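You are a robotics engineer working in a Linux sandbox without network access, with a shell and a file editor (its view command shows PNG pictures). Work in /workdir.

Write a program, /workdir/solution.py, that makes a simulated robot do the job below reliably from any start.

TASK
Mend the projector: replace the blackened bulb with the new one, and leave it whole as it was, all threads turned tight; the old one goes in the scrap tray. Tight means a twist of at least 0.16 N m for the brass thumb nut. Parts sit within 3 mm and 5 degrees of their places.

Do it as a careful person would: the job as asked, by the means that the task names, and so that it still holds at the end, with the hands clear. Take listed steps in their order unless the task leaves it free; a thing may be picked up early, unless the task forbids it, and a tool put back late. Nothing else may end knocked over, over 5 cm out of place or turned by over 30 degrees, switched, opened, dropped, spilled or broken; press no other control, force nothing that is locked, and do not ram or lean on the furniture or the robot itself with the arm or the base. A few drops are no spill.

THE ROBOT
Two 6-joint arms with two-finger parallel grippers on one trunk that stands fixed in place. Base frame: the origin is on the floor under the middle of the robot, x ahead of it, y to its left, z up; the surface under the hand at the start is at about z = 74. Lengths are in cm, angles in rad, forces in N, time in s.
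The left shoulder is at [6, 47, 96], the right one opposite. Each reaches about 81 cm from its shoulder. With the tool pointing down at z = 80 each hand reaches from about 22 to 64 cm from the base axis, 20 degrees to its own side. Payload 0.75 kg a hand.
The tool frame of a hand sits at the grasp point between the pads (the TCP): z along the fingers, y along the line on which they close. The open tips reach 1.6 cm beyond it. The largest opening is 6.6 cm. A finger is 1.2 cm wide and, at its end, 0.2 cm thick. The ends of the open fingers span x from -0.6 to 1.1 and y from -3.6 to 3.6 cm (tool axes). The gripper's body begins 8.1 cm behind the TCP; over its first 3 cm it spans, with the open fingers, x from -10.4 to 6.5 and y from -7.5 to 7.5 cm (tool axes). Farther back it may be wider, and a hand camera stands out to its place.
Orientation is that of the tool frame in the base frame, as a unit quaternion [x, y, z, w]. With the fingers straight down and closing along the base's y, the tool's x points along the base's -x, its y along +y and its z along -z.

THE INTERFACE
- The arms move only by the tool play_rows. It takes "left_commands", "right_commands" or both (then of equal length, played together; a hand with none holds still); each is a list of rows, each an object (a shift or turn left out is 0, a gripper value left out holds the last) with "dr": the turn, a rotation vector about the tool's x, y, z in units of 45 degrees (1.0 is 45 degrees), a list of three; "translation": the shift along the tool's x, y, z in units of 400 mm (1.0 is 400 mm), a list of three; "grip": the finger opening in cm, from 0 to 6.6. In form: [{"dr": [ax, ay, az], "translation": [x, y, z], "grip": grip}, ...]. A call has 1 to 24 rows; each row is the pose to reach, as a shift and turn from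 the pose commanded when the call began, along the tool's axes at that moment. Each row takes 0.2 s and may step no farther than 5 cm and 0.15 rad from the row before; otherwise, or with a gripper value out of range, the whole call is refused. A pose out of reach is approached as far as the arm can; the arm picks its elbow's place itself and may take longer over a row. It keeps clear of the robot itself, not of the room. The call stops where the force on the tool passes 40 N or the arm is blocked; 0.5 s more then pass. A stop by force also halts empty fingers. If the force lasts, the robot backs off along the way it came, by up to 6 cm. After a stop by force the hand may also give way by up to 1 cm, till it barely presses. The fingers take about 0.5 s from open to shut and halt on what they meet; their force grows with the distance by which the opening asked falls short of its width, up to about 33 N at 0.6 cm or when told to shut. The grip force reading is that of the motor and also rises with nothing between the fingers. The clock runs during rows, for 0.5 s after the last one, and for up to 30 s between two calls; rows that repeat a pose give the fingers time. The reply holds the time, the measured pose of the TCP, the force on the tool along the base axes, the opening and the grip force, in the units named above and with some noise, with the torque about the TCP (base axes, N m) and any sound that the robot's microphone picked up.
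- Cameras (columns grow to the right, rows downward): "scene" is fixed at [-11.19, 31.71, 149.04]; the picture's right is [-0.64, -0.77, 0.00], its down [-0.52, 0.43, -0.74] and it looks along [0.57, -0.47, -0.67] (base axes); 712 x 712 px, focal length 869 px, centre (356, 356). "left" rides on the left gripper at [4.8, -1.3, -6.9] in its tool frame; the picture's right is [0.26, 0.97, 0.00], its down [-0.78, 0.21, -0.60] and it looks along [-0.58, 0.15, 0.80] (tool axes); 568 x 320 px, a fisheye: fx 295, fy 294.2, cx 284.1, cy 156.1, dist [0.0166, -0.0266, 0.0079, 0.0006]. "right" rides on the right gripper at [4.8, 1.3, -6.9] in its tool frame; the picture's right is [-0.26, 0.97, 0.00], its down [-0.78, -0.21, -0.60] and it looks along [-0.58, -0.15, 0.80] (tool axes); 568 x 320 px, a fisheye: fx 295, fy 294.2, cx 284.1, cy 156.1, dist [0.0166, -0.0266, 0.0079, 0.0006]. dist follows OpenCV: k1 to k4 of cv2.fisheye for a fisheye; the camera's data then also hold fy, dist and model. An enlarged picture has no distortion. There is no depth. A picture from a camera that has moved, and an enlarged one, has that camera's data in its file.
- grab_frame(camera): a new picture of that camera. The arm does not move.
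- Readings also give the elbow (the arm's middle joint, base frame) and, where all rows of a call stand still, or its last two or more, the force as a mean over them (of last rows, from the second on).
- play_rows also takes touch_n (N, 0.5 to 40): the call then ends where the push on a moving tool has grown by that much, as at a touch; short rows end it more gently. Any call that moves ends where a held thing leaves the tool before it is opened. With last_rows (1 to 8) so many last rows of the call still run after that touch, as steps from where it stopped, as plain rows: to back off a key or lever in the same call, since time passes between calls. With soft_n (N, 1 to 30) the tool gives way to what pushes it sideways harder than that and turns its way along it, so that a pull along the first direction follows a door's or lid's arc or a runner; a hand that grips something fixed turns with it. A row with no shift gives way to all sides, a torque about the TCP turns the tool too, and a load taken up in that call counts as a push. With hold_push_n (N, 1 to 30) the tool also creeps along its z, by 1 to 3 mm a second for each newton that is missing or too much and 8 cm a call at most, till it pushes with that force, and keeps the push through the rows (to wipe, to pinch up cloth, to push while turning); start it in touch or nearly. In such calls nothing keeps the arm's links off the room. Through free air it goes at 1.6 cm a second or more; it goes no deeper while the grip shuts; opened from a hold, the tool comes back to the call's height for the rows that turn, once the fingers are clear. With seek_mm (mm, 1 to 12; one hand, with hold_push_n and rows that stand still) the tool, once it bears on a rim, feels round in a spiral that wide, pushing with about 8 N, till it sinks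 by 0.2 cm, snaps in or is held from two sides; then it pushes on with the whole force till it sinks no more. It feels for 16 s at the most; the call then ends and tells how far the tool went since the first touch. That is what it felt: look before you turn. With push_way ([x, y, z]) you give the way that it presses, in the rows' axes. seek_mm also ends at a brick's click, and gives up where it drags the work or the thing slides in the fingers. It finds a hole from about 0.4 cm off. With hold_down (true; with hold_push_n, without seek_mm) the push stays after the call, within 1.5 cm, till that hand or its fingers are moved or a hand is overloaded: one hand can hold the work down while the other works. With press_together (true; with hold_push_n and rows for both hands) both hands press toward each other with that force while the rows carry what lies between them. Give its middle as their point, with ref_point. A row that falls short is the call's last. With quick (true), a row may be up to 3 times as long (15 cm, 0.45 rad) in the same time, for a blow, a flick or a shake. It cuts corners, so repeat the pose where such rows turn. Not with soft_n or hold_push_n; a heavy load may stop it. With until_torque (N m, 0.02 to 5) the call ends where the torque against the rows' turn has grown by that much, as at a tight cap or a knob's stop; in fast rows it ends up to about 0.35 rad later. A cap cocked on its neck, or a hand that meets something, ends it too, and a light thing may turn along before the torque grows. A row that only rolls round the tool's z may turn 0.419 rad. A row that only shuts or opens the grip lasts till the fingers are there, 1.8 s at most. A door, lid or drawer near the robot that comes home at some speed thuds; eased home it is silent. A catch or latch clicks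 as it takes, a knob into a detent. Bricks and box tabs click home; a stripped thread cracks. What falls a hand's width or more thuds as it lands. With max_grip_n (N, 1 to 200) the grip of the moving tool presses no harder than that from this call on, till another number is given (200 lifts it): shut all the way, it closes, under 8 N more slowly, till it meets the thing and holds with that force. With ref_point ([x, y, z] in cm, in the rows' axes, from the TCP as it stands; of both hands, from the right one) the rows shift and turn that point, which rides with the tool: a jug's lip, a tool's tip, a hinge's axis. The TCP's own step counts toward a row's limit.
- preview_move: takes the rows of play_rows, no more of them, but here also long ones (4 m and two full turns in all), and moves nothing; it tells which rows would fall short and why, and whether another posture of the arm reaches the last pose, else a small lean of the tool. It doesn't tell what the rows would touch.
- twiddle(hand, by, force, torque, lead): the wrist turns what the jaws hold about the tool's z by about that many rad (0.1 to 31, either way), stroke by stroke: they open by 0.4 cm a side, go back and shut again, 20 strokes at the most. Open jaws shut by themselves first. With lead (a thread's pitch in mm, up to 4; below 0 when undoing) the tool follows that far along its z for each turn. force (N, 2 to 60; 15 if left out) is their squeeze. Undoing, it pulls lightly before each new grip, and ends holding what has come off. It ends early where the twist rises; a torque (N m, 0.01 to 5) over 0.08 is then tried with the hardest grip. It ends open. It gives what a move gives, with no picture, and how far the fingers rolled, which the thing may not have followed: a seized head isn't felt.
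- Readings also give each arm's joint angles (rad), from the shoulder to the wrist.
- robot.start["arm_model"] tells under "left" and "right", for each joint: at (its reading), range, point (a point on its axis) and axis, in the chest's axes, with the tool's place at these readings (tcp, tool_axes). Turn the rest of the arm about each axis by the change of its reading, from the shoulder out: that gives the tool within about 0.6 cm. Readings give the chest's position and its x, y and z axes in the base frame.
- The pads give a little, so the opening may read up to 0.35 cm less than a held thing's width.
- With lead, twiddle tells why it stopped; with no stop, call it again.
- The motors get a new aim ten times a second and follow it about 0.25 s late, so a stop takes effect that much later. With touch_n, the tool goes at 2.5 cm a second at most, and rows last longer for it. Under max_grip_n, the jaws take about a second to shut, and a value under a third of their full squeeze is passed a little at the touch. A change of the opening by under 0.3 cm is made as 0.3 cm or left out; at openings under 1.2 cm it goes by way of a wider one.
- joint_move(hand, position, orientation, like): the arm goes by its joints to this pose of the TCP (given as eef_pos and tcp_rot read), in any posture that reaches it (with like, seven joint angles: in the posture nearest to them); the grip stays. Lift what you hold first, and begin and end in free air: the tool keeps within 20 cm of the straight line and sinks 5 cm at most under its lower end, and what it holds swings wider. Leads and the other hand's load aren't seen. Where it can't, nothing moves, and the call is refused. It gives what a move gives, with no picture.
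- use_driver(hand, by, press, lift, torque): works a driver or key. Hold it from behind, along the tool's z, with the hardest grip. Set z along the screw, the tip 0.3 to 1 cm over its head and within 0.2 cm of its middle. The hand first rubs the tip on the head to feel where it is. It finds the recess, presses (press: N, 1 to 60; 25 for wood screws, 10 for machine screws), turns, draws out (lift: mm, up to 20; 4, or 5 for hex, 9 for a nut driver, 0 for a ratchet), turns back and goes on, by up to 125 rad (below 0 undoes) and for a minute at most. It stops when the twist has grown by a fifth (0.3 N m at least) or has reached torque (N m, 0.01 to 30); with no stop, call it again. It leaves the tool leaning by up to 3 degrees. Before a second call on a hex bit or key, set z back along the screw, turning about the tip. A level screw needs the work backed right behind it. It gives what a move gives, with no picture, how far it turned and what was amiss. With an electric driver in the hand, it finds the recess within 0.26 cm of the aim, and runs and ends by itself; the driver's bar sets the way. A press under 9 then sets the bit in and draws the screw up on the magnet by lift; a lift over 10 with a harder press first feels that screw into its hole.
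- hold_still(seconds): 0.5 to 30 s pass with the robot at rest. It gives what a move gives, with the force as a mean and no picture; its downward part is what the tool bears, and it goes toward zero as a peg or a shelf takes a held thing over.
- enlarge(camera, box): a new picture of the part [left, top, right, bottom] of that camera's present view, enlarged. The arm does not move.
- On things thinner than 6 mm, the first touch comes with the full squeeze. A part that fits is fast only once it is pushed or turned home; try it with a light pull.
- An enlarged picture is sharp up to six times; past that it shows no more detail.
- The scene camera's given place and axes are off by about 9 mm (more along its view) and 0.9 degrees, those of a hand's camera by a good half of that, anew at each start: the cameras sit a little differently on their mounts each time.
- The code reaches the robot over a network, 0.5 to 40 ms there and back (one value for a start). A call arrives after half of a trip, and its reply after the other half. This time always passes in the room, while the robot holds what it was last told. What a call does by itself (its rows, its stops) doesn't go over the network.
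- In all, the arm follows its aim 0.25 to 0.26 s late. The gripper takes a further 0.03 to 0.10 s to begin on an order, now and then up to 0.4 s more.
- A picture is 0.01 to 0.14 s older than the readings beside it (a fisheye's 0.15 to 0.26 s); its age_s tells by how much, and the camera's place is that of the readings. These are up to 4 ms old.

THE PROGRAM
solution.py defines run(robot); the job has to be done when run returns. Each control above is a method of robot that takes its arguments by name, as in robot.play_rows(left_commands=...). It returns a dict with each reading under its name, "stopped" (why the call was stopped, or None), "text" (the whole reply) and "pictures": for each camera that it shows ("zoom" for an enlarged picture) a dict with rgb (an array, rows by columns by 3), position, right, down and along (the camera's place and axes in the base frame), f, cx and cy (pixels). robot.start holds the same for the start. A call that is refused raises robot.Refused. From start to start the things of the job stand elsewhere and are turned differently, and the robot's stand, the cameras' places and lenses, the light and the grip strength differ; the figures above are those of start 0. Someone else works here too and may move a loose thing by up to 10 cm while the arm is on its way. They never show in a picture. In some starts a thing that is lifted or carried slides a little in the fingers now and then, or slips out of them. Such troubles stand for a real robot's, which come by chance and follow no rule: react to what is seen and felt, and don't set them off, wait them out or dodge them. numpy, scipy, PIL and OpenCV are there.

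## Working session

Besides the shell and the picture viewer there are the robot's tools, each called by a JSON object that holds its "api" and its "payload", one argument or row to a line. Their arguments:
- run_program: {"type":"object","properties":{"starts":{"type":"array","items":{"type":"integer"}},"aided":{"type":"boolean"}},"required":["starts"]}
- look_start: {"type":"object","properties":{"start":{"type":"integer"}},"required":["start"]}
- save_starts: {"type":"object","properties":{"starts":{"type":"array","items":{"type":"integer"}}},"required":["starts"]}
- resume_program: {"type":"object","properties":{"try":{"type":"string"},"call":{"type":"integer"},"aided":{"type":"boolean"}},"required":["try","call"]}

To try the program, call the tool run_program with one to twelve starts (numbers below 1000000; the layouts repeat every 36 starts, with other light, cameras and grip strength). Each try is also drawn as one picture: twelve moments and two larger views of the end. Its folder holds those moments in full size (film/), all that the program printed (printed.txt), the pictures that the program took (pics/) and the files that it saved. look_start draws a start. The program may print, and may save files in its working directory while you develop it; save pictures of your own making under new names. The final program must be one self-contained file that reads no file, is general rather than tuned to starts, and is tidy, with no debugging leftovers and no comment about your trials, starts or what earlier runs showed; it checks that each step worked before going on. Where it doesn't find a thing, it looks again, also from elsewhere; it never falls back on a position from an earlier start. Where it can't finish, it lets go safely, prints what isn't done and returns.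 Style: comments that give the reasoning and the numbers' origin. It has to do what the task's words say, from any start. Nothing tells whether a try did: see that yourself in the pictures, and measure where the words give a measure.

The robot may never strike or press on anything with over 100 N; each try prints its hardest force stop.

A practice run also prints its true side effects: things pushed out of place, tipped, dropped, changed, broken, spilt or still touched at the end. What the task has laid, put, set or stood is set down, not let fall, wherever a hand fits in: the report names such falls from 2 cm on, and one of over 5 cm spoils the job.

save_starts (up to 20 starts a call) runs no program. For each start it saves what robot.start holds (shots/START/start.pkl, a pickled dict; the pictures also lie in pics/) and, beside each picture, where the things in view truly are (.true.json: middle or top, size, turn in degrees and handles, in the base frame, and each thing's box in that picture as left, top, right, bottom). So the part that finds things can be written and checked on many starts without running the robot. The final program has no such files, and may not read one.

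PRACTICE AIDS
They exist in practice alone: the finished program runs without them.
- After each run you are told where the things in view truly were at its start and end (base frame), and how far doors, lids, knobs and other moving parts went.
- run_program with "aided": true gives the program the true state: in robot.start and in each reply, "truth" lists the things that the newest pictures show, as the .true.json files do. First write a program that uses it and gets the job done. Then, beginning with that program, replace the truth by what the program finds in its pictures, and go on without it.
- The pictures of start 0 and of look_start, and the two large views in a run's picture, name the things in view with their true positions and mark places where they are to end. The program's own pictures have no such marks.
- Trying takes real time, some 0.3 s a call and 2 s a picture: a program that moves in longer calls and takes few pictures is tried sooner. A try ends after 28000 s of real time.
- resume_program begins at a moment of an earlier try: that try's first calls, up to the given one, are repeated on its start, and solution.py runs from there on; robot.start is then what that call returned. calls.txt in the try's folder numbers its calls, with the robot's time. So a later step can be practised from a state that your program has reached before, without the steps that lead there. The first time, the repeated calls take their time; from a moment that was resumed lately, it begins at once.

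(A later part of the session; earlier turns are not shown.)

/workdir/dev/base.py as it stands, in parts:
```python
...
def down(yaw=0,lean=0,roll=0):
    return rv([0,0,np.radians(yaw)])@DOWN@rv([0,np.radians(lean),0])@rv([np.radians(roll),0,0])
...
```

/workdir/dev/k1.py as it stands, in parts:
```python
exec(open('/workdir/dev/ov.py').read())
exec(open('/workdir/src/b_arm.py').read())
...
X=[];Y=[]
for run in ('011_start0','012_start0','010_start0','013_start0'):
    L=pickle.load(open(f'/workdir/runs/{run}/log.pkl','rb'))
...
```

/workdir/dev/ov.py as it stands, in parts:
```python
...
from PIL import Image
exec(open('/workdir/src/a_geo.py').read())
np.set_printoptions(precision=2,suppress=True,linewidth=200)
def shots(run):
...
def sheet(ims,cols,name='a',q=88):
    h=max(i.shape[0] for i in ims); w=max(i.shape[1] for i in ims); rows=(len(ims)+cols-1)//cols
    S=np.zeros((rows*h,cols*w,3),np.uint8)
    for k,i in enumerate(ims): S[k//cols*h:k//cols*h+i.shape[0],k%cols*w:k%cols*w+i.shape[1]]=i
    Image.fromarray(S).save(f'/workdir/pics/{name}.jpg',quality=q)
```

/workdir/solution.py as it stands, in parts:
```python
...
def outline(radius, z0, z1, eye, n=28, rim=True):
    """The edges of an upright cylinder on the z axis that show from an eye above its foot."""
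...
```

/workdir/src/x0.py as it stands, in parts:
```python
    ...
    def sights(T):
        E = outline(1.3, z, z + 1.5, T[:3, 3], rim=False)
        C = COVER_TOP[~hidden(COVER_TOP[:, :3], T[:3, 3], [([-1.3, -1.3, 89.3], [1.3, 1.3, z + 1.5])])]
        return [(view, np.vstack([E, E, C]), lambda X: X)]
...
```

```bash
cd /workdir
mkdir -p src/old; cp src/*.py src/old/; cd src; rm x*.py
cat > a_geo.py <<'E'
"""Changes the bulb of a slide projector.

Steps: unscrew the thumb nut; set nut, cover and heat glass aside; pull the blackened bulb while
the other hand holds the projector down, and lay it in the tray; stand the new bulb in the socket
and press it till it clicks; put glass and cover back; turn the nut tight.

The joints' readings are off by degrees, so each arm is first calibrated against the cover's
louvres, and each thing is located by the hand's own camera just before the hand acts on it.
All poses are 4 x 4 matrices in cm. The world frame has its origin on the floor under the
projector's stud, y toward the lens and z up, as the projector stood at the beginning.
The things' dimensions were measured in calibrated pictures of them.
"""

import itertools

import cv2
import numpy as np
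from scipy.optimize import least_squares
from scipy.spatial.transform import Rotation

DEG = np.pi / 180
EX, EY, EZ = np.eye(3)


class Trouble(Exception):
    """A step did not work."""


# ------------------------------------------------------------------ geometry

def pose(rot=None, pos=(0, 0, 0)):
    T = np.eye(4)
    if rot is not None:
        T[:3, :3] = rot
    T[:3, 3] = pos
    return T


def shift(x=0.0, y=0.0, z=0.0):
    return pose(None, (x, y, z))


def turn(vec):
    return cv2.Rodrigues(np.asarray(vec, float))[0]


def yawed(angle, pos=(0, 0, 0)):
    return pose(turn(EZ * angle), pos)


def inv(T):
    return pose(T[:3, :3].T, -T[:3, :3].T @ T[:3, 3])


def rotvec(R):
    return Rotation.from_matrix(R).as_rotvec()


def unit(v):
    v = np.asarray(v, float)
    return v / (np.linalg.norm(v, axis=-1, keepdims=True) + 1e-12)


def apply(T, points):
    return np.asarray(points, float) @ T[:3, :3].T + T[:3, 3]


def nearest_rotation(M):
    u, _, vt = np.linalg.svd(M)
    return u @ vt


def nudge(T, x):
    """T turned by x[:3] about its own origin and shifted by x[3:], in the outer axes."""
    return pose(turn(x[:3]) @ T[:3, :3], T[:3, 3] + x[3:])


def between(A, B):
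    """The nudge that takes A to B."""
    return np.r_[rotvec(B[:3, :3] @ A[:3, :3].T), B[:3, 3] - A[:3, 3]]


def angle_between(u, v):
    return np.arccos(np.clip(unit(u) @ unit(v), -1, 1))


def angle_about(axis, u, v):
    """The turn about an axis that takes u toward v."""
    return np.arctan2(np.linalg.det([axis, u, v]), u @ v - (u @ axis) * (v @ axis))


def heading(v):
    return np.arctan2(v[1], v[0])


def tool_down(yaw=0.0, lean=0.0):
    """Fingers down; the camera looks toward the compass angle yaw. A positive lean swings
    the wrist that way too, so that the camera, which then is on top, looks more steeply down."""
    return turn(EZ * yaw) @ np.diag([-1.0, 1.0, -1.0]) @ turn(EY * lean)


def box(x0, x1, y0, y1, z0, z1):
    return shift((x0 + x1) / 2, (y0 + y1) / 2, (z0 + z1) / 2), ((x1 - x0) / 2, (y1 - y0) / 2, (z1 - z0) / 2), False


def cylinder(radius, z0, z1, y=0.0):
    return shift(0, y, (z0 + z1) / 2), (radius, radius, (z1 - z0) / 2), True


def placed(T, parts):
    return [(T @ at, half, is_round) for at, half, is_round in parts]


def fill(part, step):
    """Points on the faces of a box or cylinder, about step cm apart."""
    at, half, is_round = part
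    grid = np.stack(np.meshgrid(*(np.linspace(-1, 1, int(2 * h / step) + 2) for h in half)), -1).reshape(-1, 3)
    grid = grid[np.abs(grid).max(1) > 0.99]
    if is_round:
        grid[:, :2] = unit(grid[:, :2]) * np.abs(grid[:, :2]).max(1, keepdims=True)
    return apply(at, grid * half)


class Solids:
    """Boxes and cylinders, for distances and lines of sight."""

    def __init__(self, parts):
        inverses = np.array([inv(at) for at, _, _ in parts])
        self.rot, self.pos = inverses[:, :3, :3].reshape(-1, 3).T, inverses[:, :3, 3].ravel()
        self.half = np.array([half for _, half, _ in parts], float)
        self.round = np.array([is_round for _, _, is_round in parts])

    def distance(self, points):
        """From each point to the nearest solid; negative inside."""
        x, y, z = np.abs(points @ self.rot + self.pos).reshape(len(points), -1, 3).transpose(2, 0, 1)
        x, y = np.where(self.round, np.hypot(x, y), x) - self.half[:, 0], np.where(self.round, -1e3, y - self.half[:, 1])
        z = z - self.half[:, 2]
        outside = np.sqrt(np.maximum(x, 0) ** 2 + np.maximum(y, 0) ** 2 + np.maximum(z, 0) ** 2)
        return (outside + np.minimum(np.maximum(np.maximum(x, y), z), 0)).min(1)

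    def hide(self, points, eye):
        """Which points have a solid between them and the eye."""
        if len(points) == 0:
            return np.zeros(0, bool)
        steps = np.minimum(np.geomspace(0.4, 18, 26), np.linalg.norm(eye - points, axis=1, keepdims=True))
        rays = points[:, None] + unit(eye - points)[:, None] * steps[..., None]
        return (self.distance(rays.reshape(-1, 3)).reshape(len(points), -1) < -0.08).any(1)


# ------------------------------------------------------------------ pictures

class View:
    """One picture with its lens model; T is the camera's pose (x right, y down, z along)."""

    def __init__(self, pic):
        self.f = np.array([pic["f"], pic.get("fy", pic["f"])], float)
        self.c = np.array([pic["cx"], pic["cy"]], float) - 0.5
        self.k = np.array(pic["dist"], float) if pic.get("model") == "fisheye" else None
        axes = np.column_stack([pic["right"], pic["down"], pic["along"]])
        self.T = pose(nearest_rotation(axes), pic["position"])
        self.mask = np.zeros(pic["rgb"].shape[:2], bool)
        # Enlarged pictures show the models' own faults too, so their pixels count for less.
        self.scale = max(1.0, self.f[0] / 300) ** 0.6
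        # Logarithms make an edge as strong in shadow as in light; 12 keeps the grain of black down.
        self.log = cv2.GaussianBlur(np.log(np.asarray(pic["rgb"], np.float32) + 12), (0, 0), 0.8 * self.scale)

    def _bend(self, t):
        t2 = np.minimum(t * t, 2.0)
        return 1 + t2 * (self.k[0] + t2 * (self.k[1] + t2 * (self.k[2] + t2 * self.k[3])))

    def project(self, points, T=None):
        T = self.T if T is None else T
        Q = (np.asarray(points, float) - T[:3, 3]) @ T[:3, :3]
        if self.k is None:
            return Q[..., :2] / np.maximum(Q[..., 2:], 1e-2) * self.f + self.c
        r = np.sqrt(Q[..., :1] ** 2 + Q[..., 1:2] ** 2) + 1e-9
        t = np.arctan2(r, Q[..., 2:])
        return Q[..., :2] * (t * self._bend(t) / r) * self.f + self.c

    def shows(self, uv):
        h, w = self.mask.shape
        u, v = uv[..., 0], uv[..., 1]
        inside = (u > 3) & (u < w - 4) & (v > 3) & (v < h - 4)
        return inside & ~self.mask[np.clip(v + 0.5, 0, h - 1).astype(int), np.clip(u + 0.5, 0, w - 1).astype(int)]

    def colour(self, uv, how=cv2.INTER_LINEAR):
        """The logarithms of red, green and blue at a table of pixels."""
        uv = np.clip(uv, -1e4, 1e4).astype(np.float32)
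        return cv2.remap(self.log, uv[..., 0], uv[..., 1], how, borderMode=cv2.BORDER_REPLICATE)


# An edge model is a table of samples: point, tangent, a way across the edge, and a tint. The tint
# weighs the three colours so that their sum rises along that way; ANY stands for any change at all.
LIGHT = np.array([1, 1, 1]) / 3
WARM = np.array([0.7, 0, -0.7])
GREEN = np.array([-0.6, 1, -0.4])
RED = np.array([0.8, -1, 0.2])
ANY = np.zeros(3)


def samples(points, tangents, ways, tint):
    return np.hstack(np.broadcast_arrays(points, tangents, ways, tint)).astype(float)


def line(a, b, step, way, tint, trim=0.15):
    a, b = np.array(a, float), np.array(b, float)
    length = np.linalg.norm(b - a) - 2 * trim
    n = max(1, int(length / step))
    t = trim + (np.arange(n) + 0.5) / n * length
    return samples(a + t[:, None] * unit(b - a), unit(b - a), way, tint)


def circle(radius, z, tint, step=0.3, axial=0.0):
    """A circle about the z axis; the tint rises outward, and along z by axial."""
    a = np.linspace(0, 2 * np.pi, max(12, int(2 * np.pi * radius / step)), endpoint=False)
    out = np.stack([np.cos(a), np.sin(a), 0 * a], 1)
    return samples(out * radius + EZ * z, out[:, [1, 0, 2]] * [-1, 1, 0], out + EZ * axial, tint)


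def facing(edges, eye):
    """Which samples on a cylinder about the z axis lie on its side toward the eye."""
    return ((eye - edges[:, :3])[:, :2] * edges[:, :2]).sum(1) > 0


def flanks(radius, z0, z1, eye, tint, step=0.3):
    """The two straight outlines of a cylinder about the z axis; the tint rises outward."""
    if np.hypot(*eye[:2]) < 1.1 * radius:
        return np.zeros((0, 12))
    angles = heading(eye) + np.array([-1, 1]) * np.arccos(radius / np.hypot(*eye[:2]))
    outs = np.stack([np.cos(angles), np.sin(angles), np.zeros(2)], 1)
    return np.vstack([line(out * radius + EZ * z0, out * radius + EZ * z1, step, out, tint, 0.08) for out in outs])


def rim(radius, z, side, eye, tint, step=0.3):
    """The part of a cylinder's upper (side 1) or lower (-1) rim that is its outline."""
    edges = circle(radius, z, tint, step, side)
    return edges[facing(edges, eye) != (side * (eye[2] - z) > 0)]


def cylinder_outline(radius, z0, z1, eye, tint, step=0.3):
    return np.vstack([rim(radius, z1, 1, eye, tint, step), rim(radius, z0, -1, eye, tint, step),
                      flanks(radius, z0, z1, eye, tint, step)])


def box_outline(x0, x1, y0, y1, z0, z1, eye, tint, step, bevel=0.0, trim=0.3):
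    """The outline of a box seen from above: the top's edge, which may be rounded, at its far
    sides and the foot's at its near sides. The tint rises outward."""
    corners = np.array([(x0, y0, 0), (x1, y0, 0), (x1, y1, 0), (x0, y1, 0)], float)
    parts = []
    for a, b, out in zip(corners, np.roll(corners, -1, 0), (-EY, EX, EY, -EX)):
        if (eye - a) @ out > 0:
            parts.append(line(a + EZ * z0, b + EZ * z0, step, out - EZ, tint, trim))
            continue
        centre = EZ * z1 - bevel * (out + EZ)
        sight = eye - a - centre
        normal = unit(out * sight[2] - EZ * (sight @ out))
        parts.append(line(a + centre + bevel * normal, b + centre + bevel * normal, step, normal, tint, trim))
    return np.vstack(parts)


def moved(T, edges):
    R = T[:3, :3].T
    return np.hstack([apply(T, edges[:, :3]), edges[:, 3:6] @ R, edges[:, 6:9] @ R, edges[:, 9:]])


def contrast(view, edges, eye, moves, gap):
    """For each of the shifts, how well the tinted edges show in the picture, from -1 to 1. The
    colours are compared gap cm to either side, so a match holds within about that distance."""
    edges = edges[edges[:, 9:].any(1)]
    if len(edges) == 0:
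        return np.zeros(len(moves))
    across = unit(np.cross(edges[:, 3:6], eye[:3, 3] - edges[:, :3]))
    across *= np.sign((across * edges[:, 6:9]).sum(1, keepdims=True)) * gap
    # Seen at a slant, a level gap looks narrower.
    across *= np.clip(np.abs((unit(across) * unit(edges[:, 6:9])).sum(1, keepdims=True)), 0.6, 1)
    high, low = (view.project(edges[:, :3] + s * across + moves[:, None], eye) for s in (1, -1))
    rise = ((view.colour(high) - view.colour(low)) * edges[:, 9:]).sum(2)
    return (np.tanh(rise / 0.15) * (view.shows(high) & view.shows(low))).mean(1)


def find_edges(view, edges, eye, reach):
    """Looks across each sample, up to reach pixels either way, for the picture's edge.
    Gives the edge points, the search directions, which were found and which were in view."""
    P = edges[:, :3]
    u = view.project(P, eye)
    t = unit(view.project(P + 0.02 * edges[:, 3:6], eye) - u)
    n = np.stack([-t[:, 1], t[:, 0]], 1)
    n *= np.where(((view.project(P + 0.02 * edges[:, 6:9], eye) - u) * n).sum(1, keepdims=True) < 0, -1, 1)
    n, t = n * view.scale, t * view.scale
    k = np.arange(-reach - 1, reach + 1.01, 0.5)
    across = u[:, None] + k[None, :, None] * n[:, None]
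    values = sum(view.colour(across + s * t[:, None], cv2.INTER_CUBIC) for s in (-1.2, 0, 1.2)) / 3
    slope, k = values[:, 2:] - values[:, :-2], k[1:-1]
    tint = edges[:, None, 9:]
    S = np.where(tint.any(2), (slope * tint).sum(2), np.sqrt((slope ** 2).mean(2)))
    peak = (S[:, 1:-1] >= S[:, 2:]) & (S[:, 1:-1] > S[:, :-2])
    score = np.where(peak, np.minimum(S[:, 1:-1], 0.25) * np.exp(-0.6 * (k[1:-1] / reach) ** 2), 0)
    i, j = np.arange(len(P)), score.argmax(1) + 1
    a, b, c = S[i, j - 1], S[i, j], S[i, j + 1]
    offset = k[j] + 0.25 * (a - c) / np.minimum(a - 2 * b + c, -1e-9)
    shown = view.shows(u)
    # The cameras' grain gives slopes of up to about 0.02 a pixel.
    return u + offset[:, None] * n, n / view.scale ** 2, shown & (score.max(1) > 0) & (b > 0.025), shown


class Fit:
    """A fitted pose T, the count of samples that lie on an edge and that were in view, and
    what the pictures alone say about a nudge of T: a mean and its covariance."""

    def __init__(self, T, good=0, shown=0, mean=np.zeros(6), cov=np.eye(6) * 1e3):
        self.T, self.good, self.shown, self.mean, self.cov = T, good, shown, mean, cov
        self.share = good / max(shown, 1)


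def fit_pose(sights, start, sigma, reaches, tolerance=0.9):
    """Fits one pose to the edges in pictures. sights(T) lists (view, edges, eye_of): the samples
    to use near T, and a function that gives the camera's pose in their frame. The prior is start
    with the spread sigma of a nudge; each round looks as far for edges as the next of the reaches."""
    prior = np.diag(np.asarray(sigma, float) ** -2)
    T = start
    for reach in reaches:
        found, shown = [], 0
        for view, edges, eye_of in sights(T):
            if len(edges):
                m, n, ok, seen = find_edges(view, edges, eye_of(T), reach)
                found.append((view, edges[ok, :3], m[ok], n[ok], eye_of))
                shown += int(seen.sum())
        if sum(len(f[1]) for f in found) < 8:
            return Fit(start, 0, shown)

        def misses(X):
            return np.concatenate([((v.project(P, eye_of(X)) - m) * n).sum(1) for v, P, m, n, eye_of in found])

        for step in range(5):
            r = misses(T)
            J = np.stack([misses(nudge(T, e * 1e-4)) - r for e in np.eye(6)], 1) / 1e-4
            spread = max(0.5 * tolerance, reach * 0.45 * 0.75 ** step)
            w = 1 / (1 + (r / spread) ** 2) ** 2 / max(spread, tolerance) ** 2
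            H, g = (J * w[:, None]).T @ J, (J * w[:, None]).T @ r
            x = -np.linalg.solve(H + prior, g + prior @ between(start, T))
            T = nudge(T, x)
    cov = np.linalg.inv(H + np.diag([4.0] * 3 + [0.01] * 3))
    return Fit(T, int((np.abs(misses(T)) < tolerance).sum()), shown, -cov @ (g + H @ x), cov)
E
cat > b_arm.py <<'E'


# ------------------------------------------------------------------ the arms

JOINTS = [0, 1, 3, 4, 5, 6]  # the third of the seven readings is a fixed joint
# Friction lets a joint rest this far (rad) either side of its aim; the shoulder's band lies
# off centre because of gravity. These are first guesses, relearnt at every move in free air.
PLAY = np.array([0.002, 0.011, 0.007, 0.003, 0.004, 0.004])
DROOP = np.array([0.0, -0.008, 0.002, 0.002, -0.002, 0.0])
STIFFNESS = np.array([43, 265, 227, 10.4, 37, 10.4]) * 100  # N cm/rad: torque reading against lag
STRAIGHT_ELBOW = 0.5  # the elbow reads 0.2 when straight; this keeps it bent by 17 degrees
STRAIGHT_WRIST = 0.3
WRIST = np.array([0, 0, -20.0])  # where the last three axes meet, in the tool frame
# The fingers' inner faces recede, so they grip with their tips, which span x from -0.07 to 0.93.
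PAD = np.array([0.43, 0, 1.5])
OPEN = 6.6


def finger_edges(width):
    """The outline of both fingers in the tool frame, triangulated from pictures at several openings."""
    parts = []
    for s in (-1, 1):
        y = width / 2 - 0.009
        near, far = (0.928, s * y, 1.6), (-0.071, s * y, 1.59)
        parts += [line(near, far, 0.1, EZ, LIGHT, 0.1),
                  line(far, (-1.637, s * (y + 0.436), -2.91), 0.22, -EX, LIGHT),
                  line((0.928, s * (y + 0.165), 1.6), (1.433, s * (y + 1.282), -0.9), 0.13, (1, s, 0.5), LIGHT, 0.1)]
    return np.vstack(parts)


def finger_points():
    """Points on the +y finger, from cross-sections: z, the span in x, and that in y from the tip's inner edge."""
    sections = np.array([(1.6, -0.07, 0.93, 0, 0.2), (-0.9, -0.95, 1.45, 0.25, 1.3), (-2.6, -1.55, 2.2, 0.3, 2.2),
                         (-4.0, -2.1, 3.1, 0.4, 3.4), (-7.5, -3.0, 3.1, 0.4, 4.2)])
    points = []
    for z in (1.6, 1.1, 0.6, 0, -0.9, -1.8, -2.6, -4, -5.2, -6.4, -7.5):
        x0, x1, y0, y1 = (np.interp(-z, -sections[:, 0], column) for column in sections[:, 1:].T)
        points += [(x, y, z) for x in np.linspace(x0, x1, 3) for y in (y0, y1)]
    return np.array(points)


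FINGER = finger_points()
# Balls of 1.5 cm round the rail, the motor and the bracket that stands out to -x.
BODY = np.vstack([fill(part, 2.2) for part in (box(-2.2, 2.2, -5.4, 5.4, -9.1, -8.9), box(-2.2, 2.2, -1.5, 1.5, -15, -11.5),
                                               box(-9.4, -5, -1.2, 1.2, -12.9, -10.6))])


class Arm:
    """One arm, addressed by the true pose of its tool in the world frame.

    The joints' zeros are off by up to 6 degrees and the camera sits up to 1 cm off its given
    place, so both are measured: the camera against its own fingers, the joints against the cover.
    """

    def __init__(self, link, side):
        self.link, self.side = link, side
        start = link.robot.start
        model = start["arm_model"][side]
        chest = np.array([0, 0, round(start["chest position"][2])])
        self.q0 = np.array(model["at"])[JOINTS]
        self.limits = np.array(model["range"])[JOINTS] + [0.1, -0.1]
        self.limits[2, 0], self.limits[4, 0] = STRAIGHT_ELBOW, STRAIGHT_WRIST
        self.points = np.array(model["point"])[JOINTS] + chest
        self.axes = unit(np.array(model["axis"])[JOINTS])
        self.tool0 = pose(nearest_rotation(np.array(model["tool_axes"]).T), np.array(model["tcp"]) + chest)
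        # The tool's z is the last joint's axis; rounding in the model must not make a roll wobble.
        self.clockwise = np.sign(self.axes[5] @ self.tool0[:3, 2])  # the reading's way that tightens a nut
        self.axes[5], self.points[5] = self.tool0[:3, 2] * self.clockwise, self.tool0[:3, 3]
        self.lens = View(start["pictures"][side])
        self.mount = inv(self.tool0) @ self.lens.T  # the camera in the tool frame
        self.mount_prior = (self.mount, np.diag([0.01] * 3 + [0.6] * 3) ** 2)
        self.faults = np.zeros(9)  # six joint zeros, and the sag of shoulder, elbow and wrist
        self.base = np.eye(4)  # the base frame in the world frame
        self.sightings = []
        self.read()
        self.aim = self.q.copy()  # the joints as last commanded
        self.band = np.stack([-PLAY, PLAY]) + DROOP  # aim minus reading at which a joint starts to move

    # Kinematics as the readings tell it.

    def chain(self, q):
        """The tool's pose, and the joints' axes and points, in the base frame."""
        M, axes, points = np.eye(4), [], []
        for axis, point, angle in zip(self.axes, self.points, q - self.q0):
            axes.append(M[:3, :3] @ axis)
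            points.append(M[:3, :3] @ point + M[:3, 3])
            R = turn(axis * angle)
            M = M @ pose(R, point - R @ point)
        return M @ self.tool0, np.array(axes), np.array(points)

    def read(self):
        """The joints read in steps of 1.5 mrad; the finer tool position sharpens them."""
        r = self.link.reading
        q = np.array(r[self.side + "_joint angles"])[JOINTS]
        read = pose(Rotation.from_quat(r[self.side + "_tcp_rot"]).as_matrix(), r[self.side + "_eef_pos"])
        T, axes, points = self.chain(q)
        w = np.array([1 / 0.001] * 3 + [1 / 0.012] * 3)
        J = np.vstack([axes.T, np.cross(axes, T[:3, 3] - points).T]) * w[:, None]
        self.q = q + np.linalg.solve(J.T @ J + np.eye(6) / 0.0006 ** 2, J.T @ (w * between(T, read)))
        self.width = r[self.side + "_gripper_width"]
        self.force = np.array(r[self.side + "_contact_force"])
        self.torque = np.array(r[self.side + "_wrist_torque"])

    # Kinematics as it truly is.

    def errors(self, q, faults=None):
        """True joint angles minus readings."""
        faults = self.faults if faults is None else faults
        # Gravity's moments on shoulder, elbow and wrist, as shares of those of a stretched arm.
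        forearm = q[1] + q[2] - np.pi / 2
        hand = np.cos(forearm) * np.cos(q[4]) - np.sin(forearm) * np.sin(q[4]) * np.cos(q[3])
        wrist = np.cos(forearm) * np.cos(q[4]) * np.cos(q[3]) - np.sin(forearm) * np.sin(q[4])
        shoulder = 0.5 * (np.sin(q[1]) + np.cos(forearm)) + 0.1 * hand
        return faults[:6] + [0, faults[6] * shoulder, faults[7] * (np.cos(forearm) + 0.2 * hand), 0, faults[8] * wrist, 0]

    def true(self, q):
        return self.base @ self.chain(q + self.errors(q))[0]

    @property
    def T(self):
        return self.true(self.q)

    @property
    def shoulder(self):
        return apply(self.base, self.points[1])

    def jacobian(self, q, point=(0, 0, 0)):
        """The turn of the tool and the shift of a point of it for each joint, in the world's axes."""
        T, axes, points = self.chain(q + self.errors(q))
        R = self.base[:3, :3]
        return np.vstack([R @ axes.T, R @ np.cross(axes, apply(T, point) - points).T])

    def solve(self, T, q):
        """The readings near q at which the tool truly is at T, or None."""
        q = q.copy()
        w = np.array([20.0] * 3 + [1.0] * 3)
        for _ in range(40):
            e = between(self.true(q), T) * w
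            size = np.linalg.norm(e)
            if size < 2e-3:
                return q
            J = self.jacobian(q) * w[:, None]
            step = np.linalg.solve(J.T @ J + np.eye(6) * (0.01 + 0.3 * size), J.T @ e)
            q += step * min(1, 0.5 / (np.abs(step).max() + 1e-12))
            q[2] = max(q[2], 0.3)
        return None

    def posture(self, T):
        """The readings for T in closed form, with the elbow up and each joint clear of its limits, or None."""
        T = inv(self.base) @ T
        shoulder, elbow, wrist = self.points[1], self.points[2], self.points[4]
        upper, fore, reach = elbow - shoulder, wrist - elbow, apply(T, WRIST) - shoulder
        a, b, c = np.linalg.norm([upper, fore, reach], axis=1)
        if not 20 < c < a + b:
            return None
        bend = np.arccos((c * c - a * a - b * b) / (2 * a * b))
        rise = np.arcsin(reach[2] / c) + np.arctan2(b * np.sin(bend), a + b * np.cos(bend))
        ahead = unit((wrist - shoulder) * [1, 1, 0])
        q = self.q0 + [angle_about(self.axes[0], ahead, reach), np.arctan2(upper[2], upper @ ahead) - rise,
                       bend - angle_between(upper, fore), 0, 0, 0]
        _, _, points = self.chain(q)
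        q[4] = angle_between(points[4] - points[2], T[:3, 2])
        for joint, column in ((3, 2), (5, 0)):
            now, axes, _ = self.chain(q)
            q[joint] += angle_about(axes[joint], now[:3, column], T[:3, column])
        q = (q - self.errors(q) + np.pi) % (2 * np.pi) - np.pi
        return q if self.slack(q) > 0 else None

    def slack(self, q):
        """How far the joints are from their limits."""
        return min((q - self.limits[:, 0]).min(), (self.limits[:, 1] - q).min())

    def balls(self, q, width):
        """Centres and radii of balls that cover the arm and the hand, and the tool's pose."""
        T, _, points = self.chain(q + self.errors(q))
        T, points = self.base @ T, apply(self.base, points)
        finger = FINGER + (0, width / 2, 0)
        hand = apply(T, np.vstack([finger, finger * (1, -1, 1), BODY, self.mount[:3, 3] + (0.5, 0, -0.8), WRIST * 0.85]))
        links = np.vstack([np.linspace(points[1], points[2], 7), np.linspace(points[2], points[4], 9)])
        radii = np.r_[np.zeros(2 * len(finger)), np.full(len(BODY), 1.5), 2.2, 3.8, np.full(len(links), 4.2)]
        return np.vstack([hand, links]), radii, T

    # Calibration.

    def measure_mount(self):
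        """Places the camera in the tool frame from the fingers' outlines at two openings."""
        pictures = []
        for opening in (3.5, OPEN):
            self.grip(opening)
            pictures.append((View(self.link.call("grab_frame", camera=self.side)["pictures"][self.side]), finger_edges(self.width)))
        # A coarse search comes first: 1 cm on the mount is 30 pixels at the fingertips.
        grid = np.arange(-1.2, 1.21, 0.08)
        moves = np.array(list(itertools.product(grid, grid, np.arange(-1.2, 1.21, 0.3)))) @ self.mount[:3, :3].T
        score = sum(contrast(view, edges[::2], self.mount, -moves, 0.09) for view, edges in pictures)
        sigma = np.array([0.6 * DEG] * 3 + [0.8] * 3)
        fit = fit_pose(lambda _: [(view, edges, lambda X: X) for view, edges in pictures],
                       shift(*moves[score.argmax()]) @ self.mount, sigma, (6, 4, 2.5, 2), 0.7)
        if fit.share < 0.55:
            return False
        information = np.linalg.inv(fit.cov + np.diag([0.15 * DEG] * 3 + [0.01] * 3) ** 2)
        self.mount = fit.T
        self.mount_prior = (fit.T, np.linalg.inv(information + np.diag(sigma ** -2)))
        return True

    def learn(self, camera, base):
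        """Refits the arm's faults to the camera poses fitted so far; base is a guess of the base frame."""
        # Backlash, which the model leaves out, moves the camera by about 0.2 degrees and 0.8 mm.
        cov = camera.cov + np.diag([0.2 * DEG] * 3 + [0.08] * 3) ** 2
        self.sightings.append((self.q.copy(), camera, np.linalg.cholesky(np.linalg.inv(cov)).T))
        mount0, mount_cov = self.mount_prior
        mount_root = np.linalg.cholesky(np.linalg.inv(mount_cov)).T
        spread = np.r_[np.array([1.5, 2, 2, 4, 3, 4]) * DEG, 0.02, 0.02, 0.01, np.array([0.4, 0.4, 4]) * DEG, 3, 3, 0.7]

        def unpack(x):
            return x[:9], pose(turn(x[9:12]), x[12:15]) @ base, nudge(mount0, x[15:])

        def misses(x):
            faults, frame, mount = unpack(x)
            r = [root @ (between(fit.T, frame @ self.chain(q + self.errors(q, faults))[0] @ mount) - fit.mean)
                 for q, fit, root in self.sightings]
            return np.concatenate(r + [x[:15] / spread, mount_root @ x[15:]])

        D = self.base @ inv(base)
        x = np.r_[self.faults, rotvec(D[:3, :3]), D[:3, 3], between(mount0, self.mount)]
        scale = np.r_[spread, [0.01] * 3, [0.3] * 3]
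        for loss in ("linear", "soft_l1"):
            x = least_squares(misses, x, loss=loss, f_scale=2.0, x_scale=scale, max_nfev=5).x
        self.faults, self.base, self.mount = unpack(x)

    # Pictures.

    def look(self):
        """A picture with the camera's true pose, the fingers masked."""
        view = View(self.link.call("grab_frame", camera=self.side)["pictures"][self.side])
        view.T, view.mask = self.T @ self.mount, self.finger_mask()
        return view

    def finger_mask(self):
        mask = np.zeros(self.lens.mask.shape, np.uint8)
        for s in (-1, 1):
            uv = self.lens.project((FINGER[FINGER[:, 2] > -6.5] + (0, self.width / 2, 0)) * (1, s, 1), self.mount)
            # A fisheye bends straight edges, so the finger is drawn slice by slice.
            for first in range(0, len(uv) - 6, 6):
                cv2.fillConvexPoly(mask, cv2.convexHull(np.clip(uv[first:first + 12], -3000, 3000).astype(np.int32)), 1)
        return cv2.dilate(mask, np.ones((7, 7), np.uint8)) > 0

    # Motion.

    def play(self, aims, grip=None, **options):
        """Sends joint aims as rows, adding rows where a step would pass the limits of 5 cm and
        0.15 rad (0.419 for a plain roll). Gives the reason of a stop, or None."""
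        steps, last = [], self.aim
        for aim in aims:
            d = between(self.chain(last)[0], self.chain(aim)[0])
            most = 0.4 if np.abs(aim - last)[:5].max() < 1e-9 else 0.14
            n = int(max(np.linalg.norm(d[:3]) / most, np.linalg.norm(d[3:]) / 4.6)) + 1
            steps += [last + (aim - last) * (i + 1) / n for i in range(n)]
            last = aim
        for batch in np.array_split(np.array(steps), (len(steps) + 23) // 24):
            origin = inv(self.chain(self.aim)[0])
            rows = [{"translation": (D[:3, 3] / 40).tolist(), "dr": (rotvec(D[:3, :3]) / (np.pi / 4)).tolist()}
                    for D in (origin @ self.chain(aim)[0] for aim in batch)]
            if grip is not None:
                rows[0]["grip"] = float(grip)
            stopped = self.link.call("play_rows", **{self.side + "_commands": rows}, **options)["stopped"]
            # After a stop the robot takes its measured pose as the new aim.
            self.aim = self.q.copy() if stopped else batch[-1].copy()
            if stopped:
                return stopped
        return None

    def follow(self, postures, free=True, **options):
        """Drives the readings through the postures, each aim leading by the joint's friction band.
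        In free air, the lead that is left at the end tells where the band really lies."""
        middle, half = self.band.mean(0), 0.5 * (self.band[1] - self.band[0])
        # A joint left at the edge of its band creeps on, so those that are to rest are eased off.
        lead = np.clip(self.aim - self.q, middle - 0.5 * half, middle + 0.5 * half)
        way, last, aims = np.zeros(6), self.q.copy(), []
        for q in postures:
            moves = np.abs(q - last) > 0.0006
            way, last = np.where(moves, np.sign(q - last), way), np.where(moves, q, last)
            lead = np.where(way == 0, lead, middle + way * half)
            aims.append(q + lead)
        stopped = self.play(aims, **options)
        if stopped and "until_torque" not in options:
            raise Trouble(f"the {self.side} arm was {stopped}")
        if free:
            for j in np.flatnonzero(way):
                lag, edge, s = self.aim[j] - self.q[j], int(way[j] > 0), way[j]
                self.band[1 - edge, j] = lag - s * np.clip(s * (lag - self.band[1 - edge, j]), 0.8 * PLAY[j], 3 * PLAY[j])
                self.band[edge, j] = lag
            # A band far off its usual place means that the aim is not where it is thought to be.
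            off = self.band.mean(0) - DROOP
            off -= np.clip(off, -0.012, 0.012)
            self.band, self.aim = self.band - off, self.aim - off
        return stopped

    def move(self, T, speed=5.0, free=True, **options):
        """Goes along a straight line to T, easing in and out, at about speed cm/s."""
        q, T0 = self.q, self.T
        d = between(T0, T)
        n = int(max(np.linalg.norm(d[3:]) / (0.2 * speed), np.linalg.norm(d[:3]) / 0.06)) + 1
        n += 2 * (n > 1)
        postures = []
        for t in np.arange(1, n + 1) / n:
            q = self.solve(nudge(T0, d * (0.4 * t + 0.6 * t * t * (3 - 2 * t))), q)
            if q is None or self.slack(q) < -0.085:
                raise Trouble(f"the {self.side} arm cannot reach {np.round(T[:3, 3], 1)}")
            postures.append(q)
        self.follow(postures, free, **options)

    def settle(self, T, point=PAD, across=0.05, tries=5):
        """Brings a point of the tool to its place at T in small steps. The big joints stick and
        slip by about 3 mrad, so the wrist takes up what is left, at the cost of a slight tilt."""
        scale = np.array([0.7 * DEG] * 3 + [across, across, 0.15])
        for _ in range(tries):
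            e = np.r_[between(self.T, T)[:3], apply(T, point) - apply(self.T, point)] / scale
            if max(np.linalg.norm(e[:3]), np.hypot(*e[3:5]), abs(e[5])) < 1:
                return
            J, options = self.jacobian(self.q, point) / scale[:, None], []
            for moving in itertools.product((0, 1), repeat=3):
                A = J * (moving + (1, 1, 1))
                step = np.linalg.solve(A.T @ A + np.eye(6) / 0.03 ** 2, A.T @ e)
                options.append((np.sum((J @ step - e) ** 2) + 0.2 * sum(moving), step))
            step = min(options, key=lambda option: option[0])[1]
            self.follow([self.q + 0.5 * step, self.q + step])

    def lower(self, T, clear):
        """Goes straight down to T, in steps of 3 mm over the last clear cm, and stops at a touch.
        Gives the height above T that it got to."""
        height = self.T[2, 3] - T[2, 3]
        if height > clear + 0.2:
            height = clear
            self.move(shift(0, 0, height) @ T, 3.0, False)
        # Friction shifts the force reading by several newtons, but stays the same on the way down.
        unloaded = self.force[2]
        for height in np.linspace(height, 0, max(1, int(np.ceil(height / 0.3))) + 1)[1:]:
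            self.move(shift(0, 0, height) @ T, 1.0, False)
            if self.force[2] > max(unloaded, 1.5) + 4.5 or self.T[2, 3] - T[2, 3] > height + 0.45:
                break
        return self.T[2, 3] - T[2, 3]

    def push(self, force, point=PAD):
        """Makes a point of the tool push upward with about that force (N; below 0 downward). Each joint's
        aim leads by its share of the load, so that the soft arm does not push sideways as well."""
        lead = self.jacobian(self.q, point)[5] * force / STIFFNESS
        half = 0.5 * (self.band[1] - self.band[0])
        aim = self.q + self.band.mean(0) + lead + np.clip(lead, -half, half)
        stopped = self.play([self.aim + (aim - self.aim) * t for t in (0.33, 0.67, 1, 1)])
        if stopped:
            raise Trouble(f"the {self.side} arm was {stopped}")

    def roll(self, reading):
        """Turns only the last joint, to the given reading."""
        self.play([np.r_[self.aim[:5], reading]])

    def spin(self, reading, step=0.135, **options):
        """Turns the last joint to the given reading while the wrist keeps the pads' middle,
        which lies off that joint's axis, in its place."""
        q, place, postures = self.q.copy(), apply(self.T, PAD), []
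        for angle in np.linspace(q[5], reading, int(abs(reading - q[5]) / step) + 2)[1:]:
            q = np.r_[q[:5], angle]
            q[3:5] += np.linalg.solve(self.jacobian(q, PAD)[3:5, 3:5], (place - apply(self.true(q), PAD))[:2])
            postures.append(q)
        return self.follow(postures, False, **options)

    def grip(self, width, force=None):
        """Sets the opening, or shuts with at most force N. Gives the opening reached."""
        options = {} if force is None else {"max_grip_n": float(force)}
        if self.link.call("play_rows", **{self.side + "_commands": [{"grip": float(width)}] * 2}, **options)["stopped"]:
            self.aim = self.q.copy()
        return self.width


class Link:
    """Passes calls to the robot, keeps the arms' readings fresh and collects what is heard."""

    def __init__(self, robot):
        self.robot, self.reading, self.arms, self.heard = robot, robot.start, [], ""

    def call(self, name, **arguments):
        try:
            reply = getattr(self.robot, name)(**arguments)
        except self.robot.Refused as refusal:
            raise Trouble(f"{name} was refused: {refusal}")
        self.heard += "".join(text for text in reply["text"].splitlines() if text.startswith("heard"))
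        if "left_joint angles" in reply:
            self.reading = reply
            for arm in self.arms:
                arm.read()
        return reply
E
cat > ../dev/m6.py <<'E'
exec(open('/workdir/dev/ov.py').read().replace('src/a_geo','src/old/a_geo'))
A=shots('011_start0'); B=shots('013_start0'); C=shots('012_start0')
def plan(v,z,x0,x1,y0,y1,res):
    xs=np.arange(x0,x1,res); ys=np.arange(y0,y1,res); im,_=v.plan(xs,ys,z); im=(255*(im/255.)**.5).astype(np.uint8).copy()
    for x in range(int(np.ceil(x0)),int(x1)+1):
        for y in range(int(np.ceil(y0)),int(y1)+1): cv2.circle(im,(int((y-y0)/res),int((x-x0)/res)),1 if x%5 or y%5 else 2,(0,255,255),-1)
    return im
sheet([plan(B[326],76.8,-4,4,-14,-6,.02),plan(A[175],89.2,-2,2,-2,2,.01),plan(A[175],90.2,-2,2,-2,2,.01),plan(C[219],88.6,-2.4,2.4,1.9,6.7,.012)],4)
E
cd ..; python3 dev/m6.py
```

```text
(no output)
```

View /workdir/pics/a.jpg

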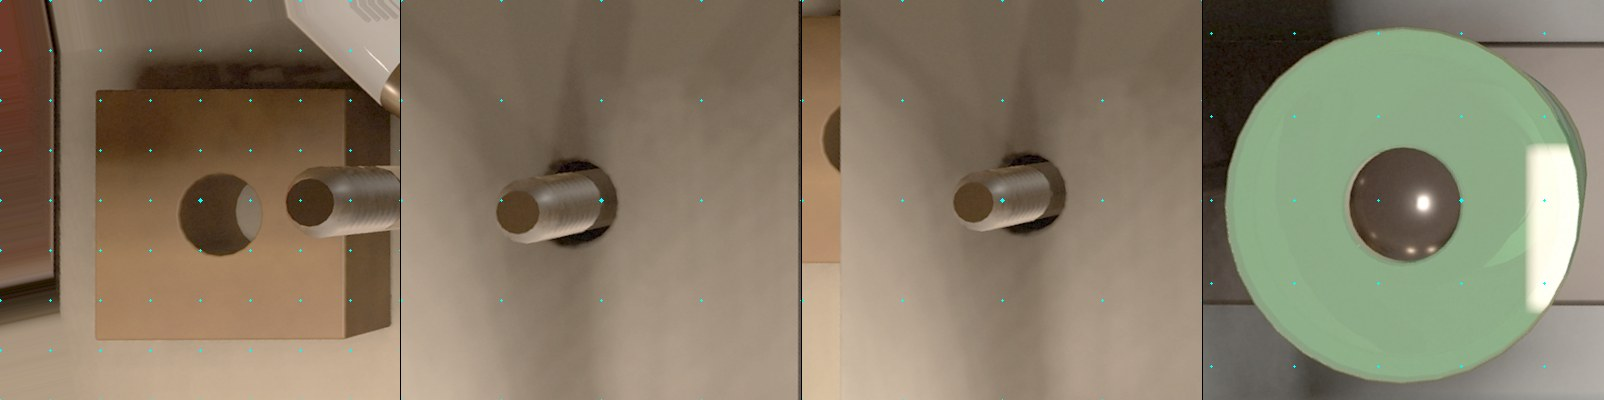

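```bash
cd /workdir && ls && ls src src/old dev runs
```

```text
dev
pics
runs
shots
solution.py
src
start0
tab.py
dev:
base.py
cam.py
common.py
e1.py
e2.py
edge.py
k1.py
kin.py
lg.py
m1.py
m2.py
m3.py
m4.py
m5.py
m6.py
ov.py
sheet.py
t1.py
t10.py
t11.py
t2.pkl
t2.py
t3.py
t4.pkl
t4.py
t5.py
t6.pkl
t6.py
t7.py
t8.py
t9.py

runs:
002_start1
004_start22
005_start0
006_start0
006_start8
007_start0
008_start0
009_start0
010_start0
011_start0
012_start0
013_start0

src:
a_geo.py
b_arm.py
mk.py
old
z_dev.py

src/old:
a_geo.py
b_arm.py
mk.py
x0.py
x1.py
x2.py
x3.py
x4.py
x5.py
z_dev.py
```

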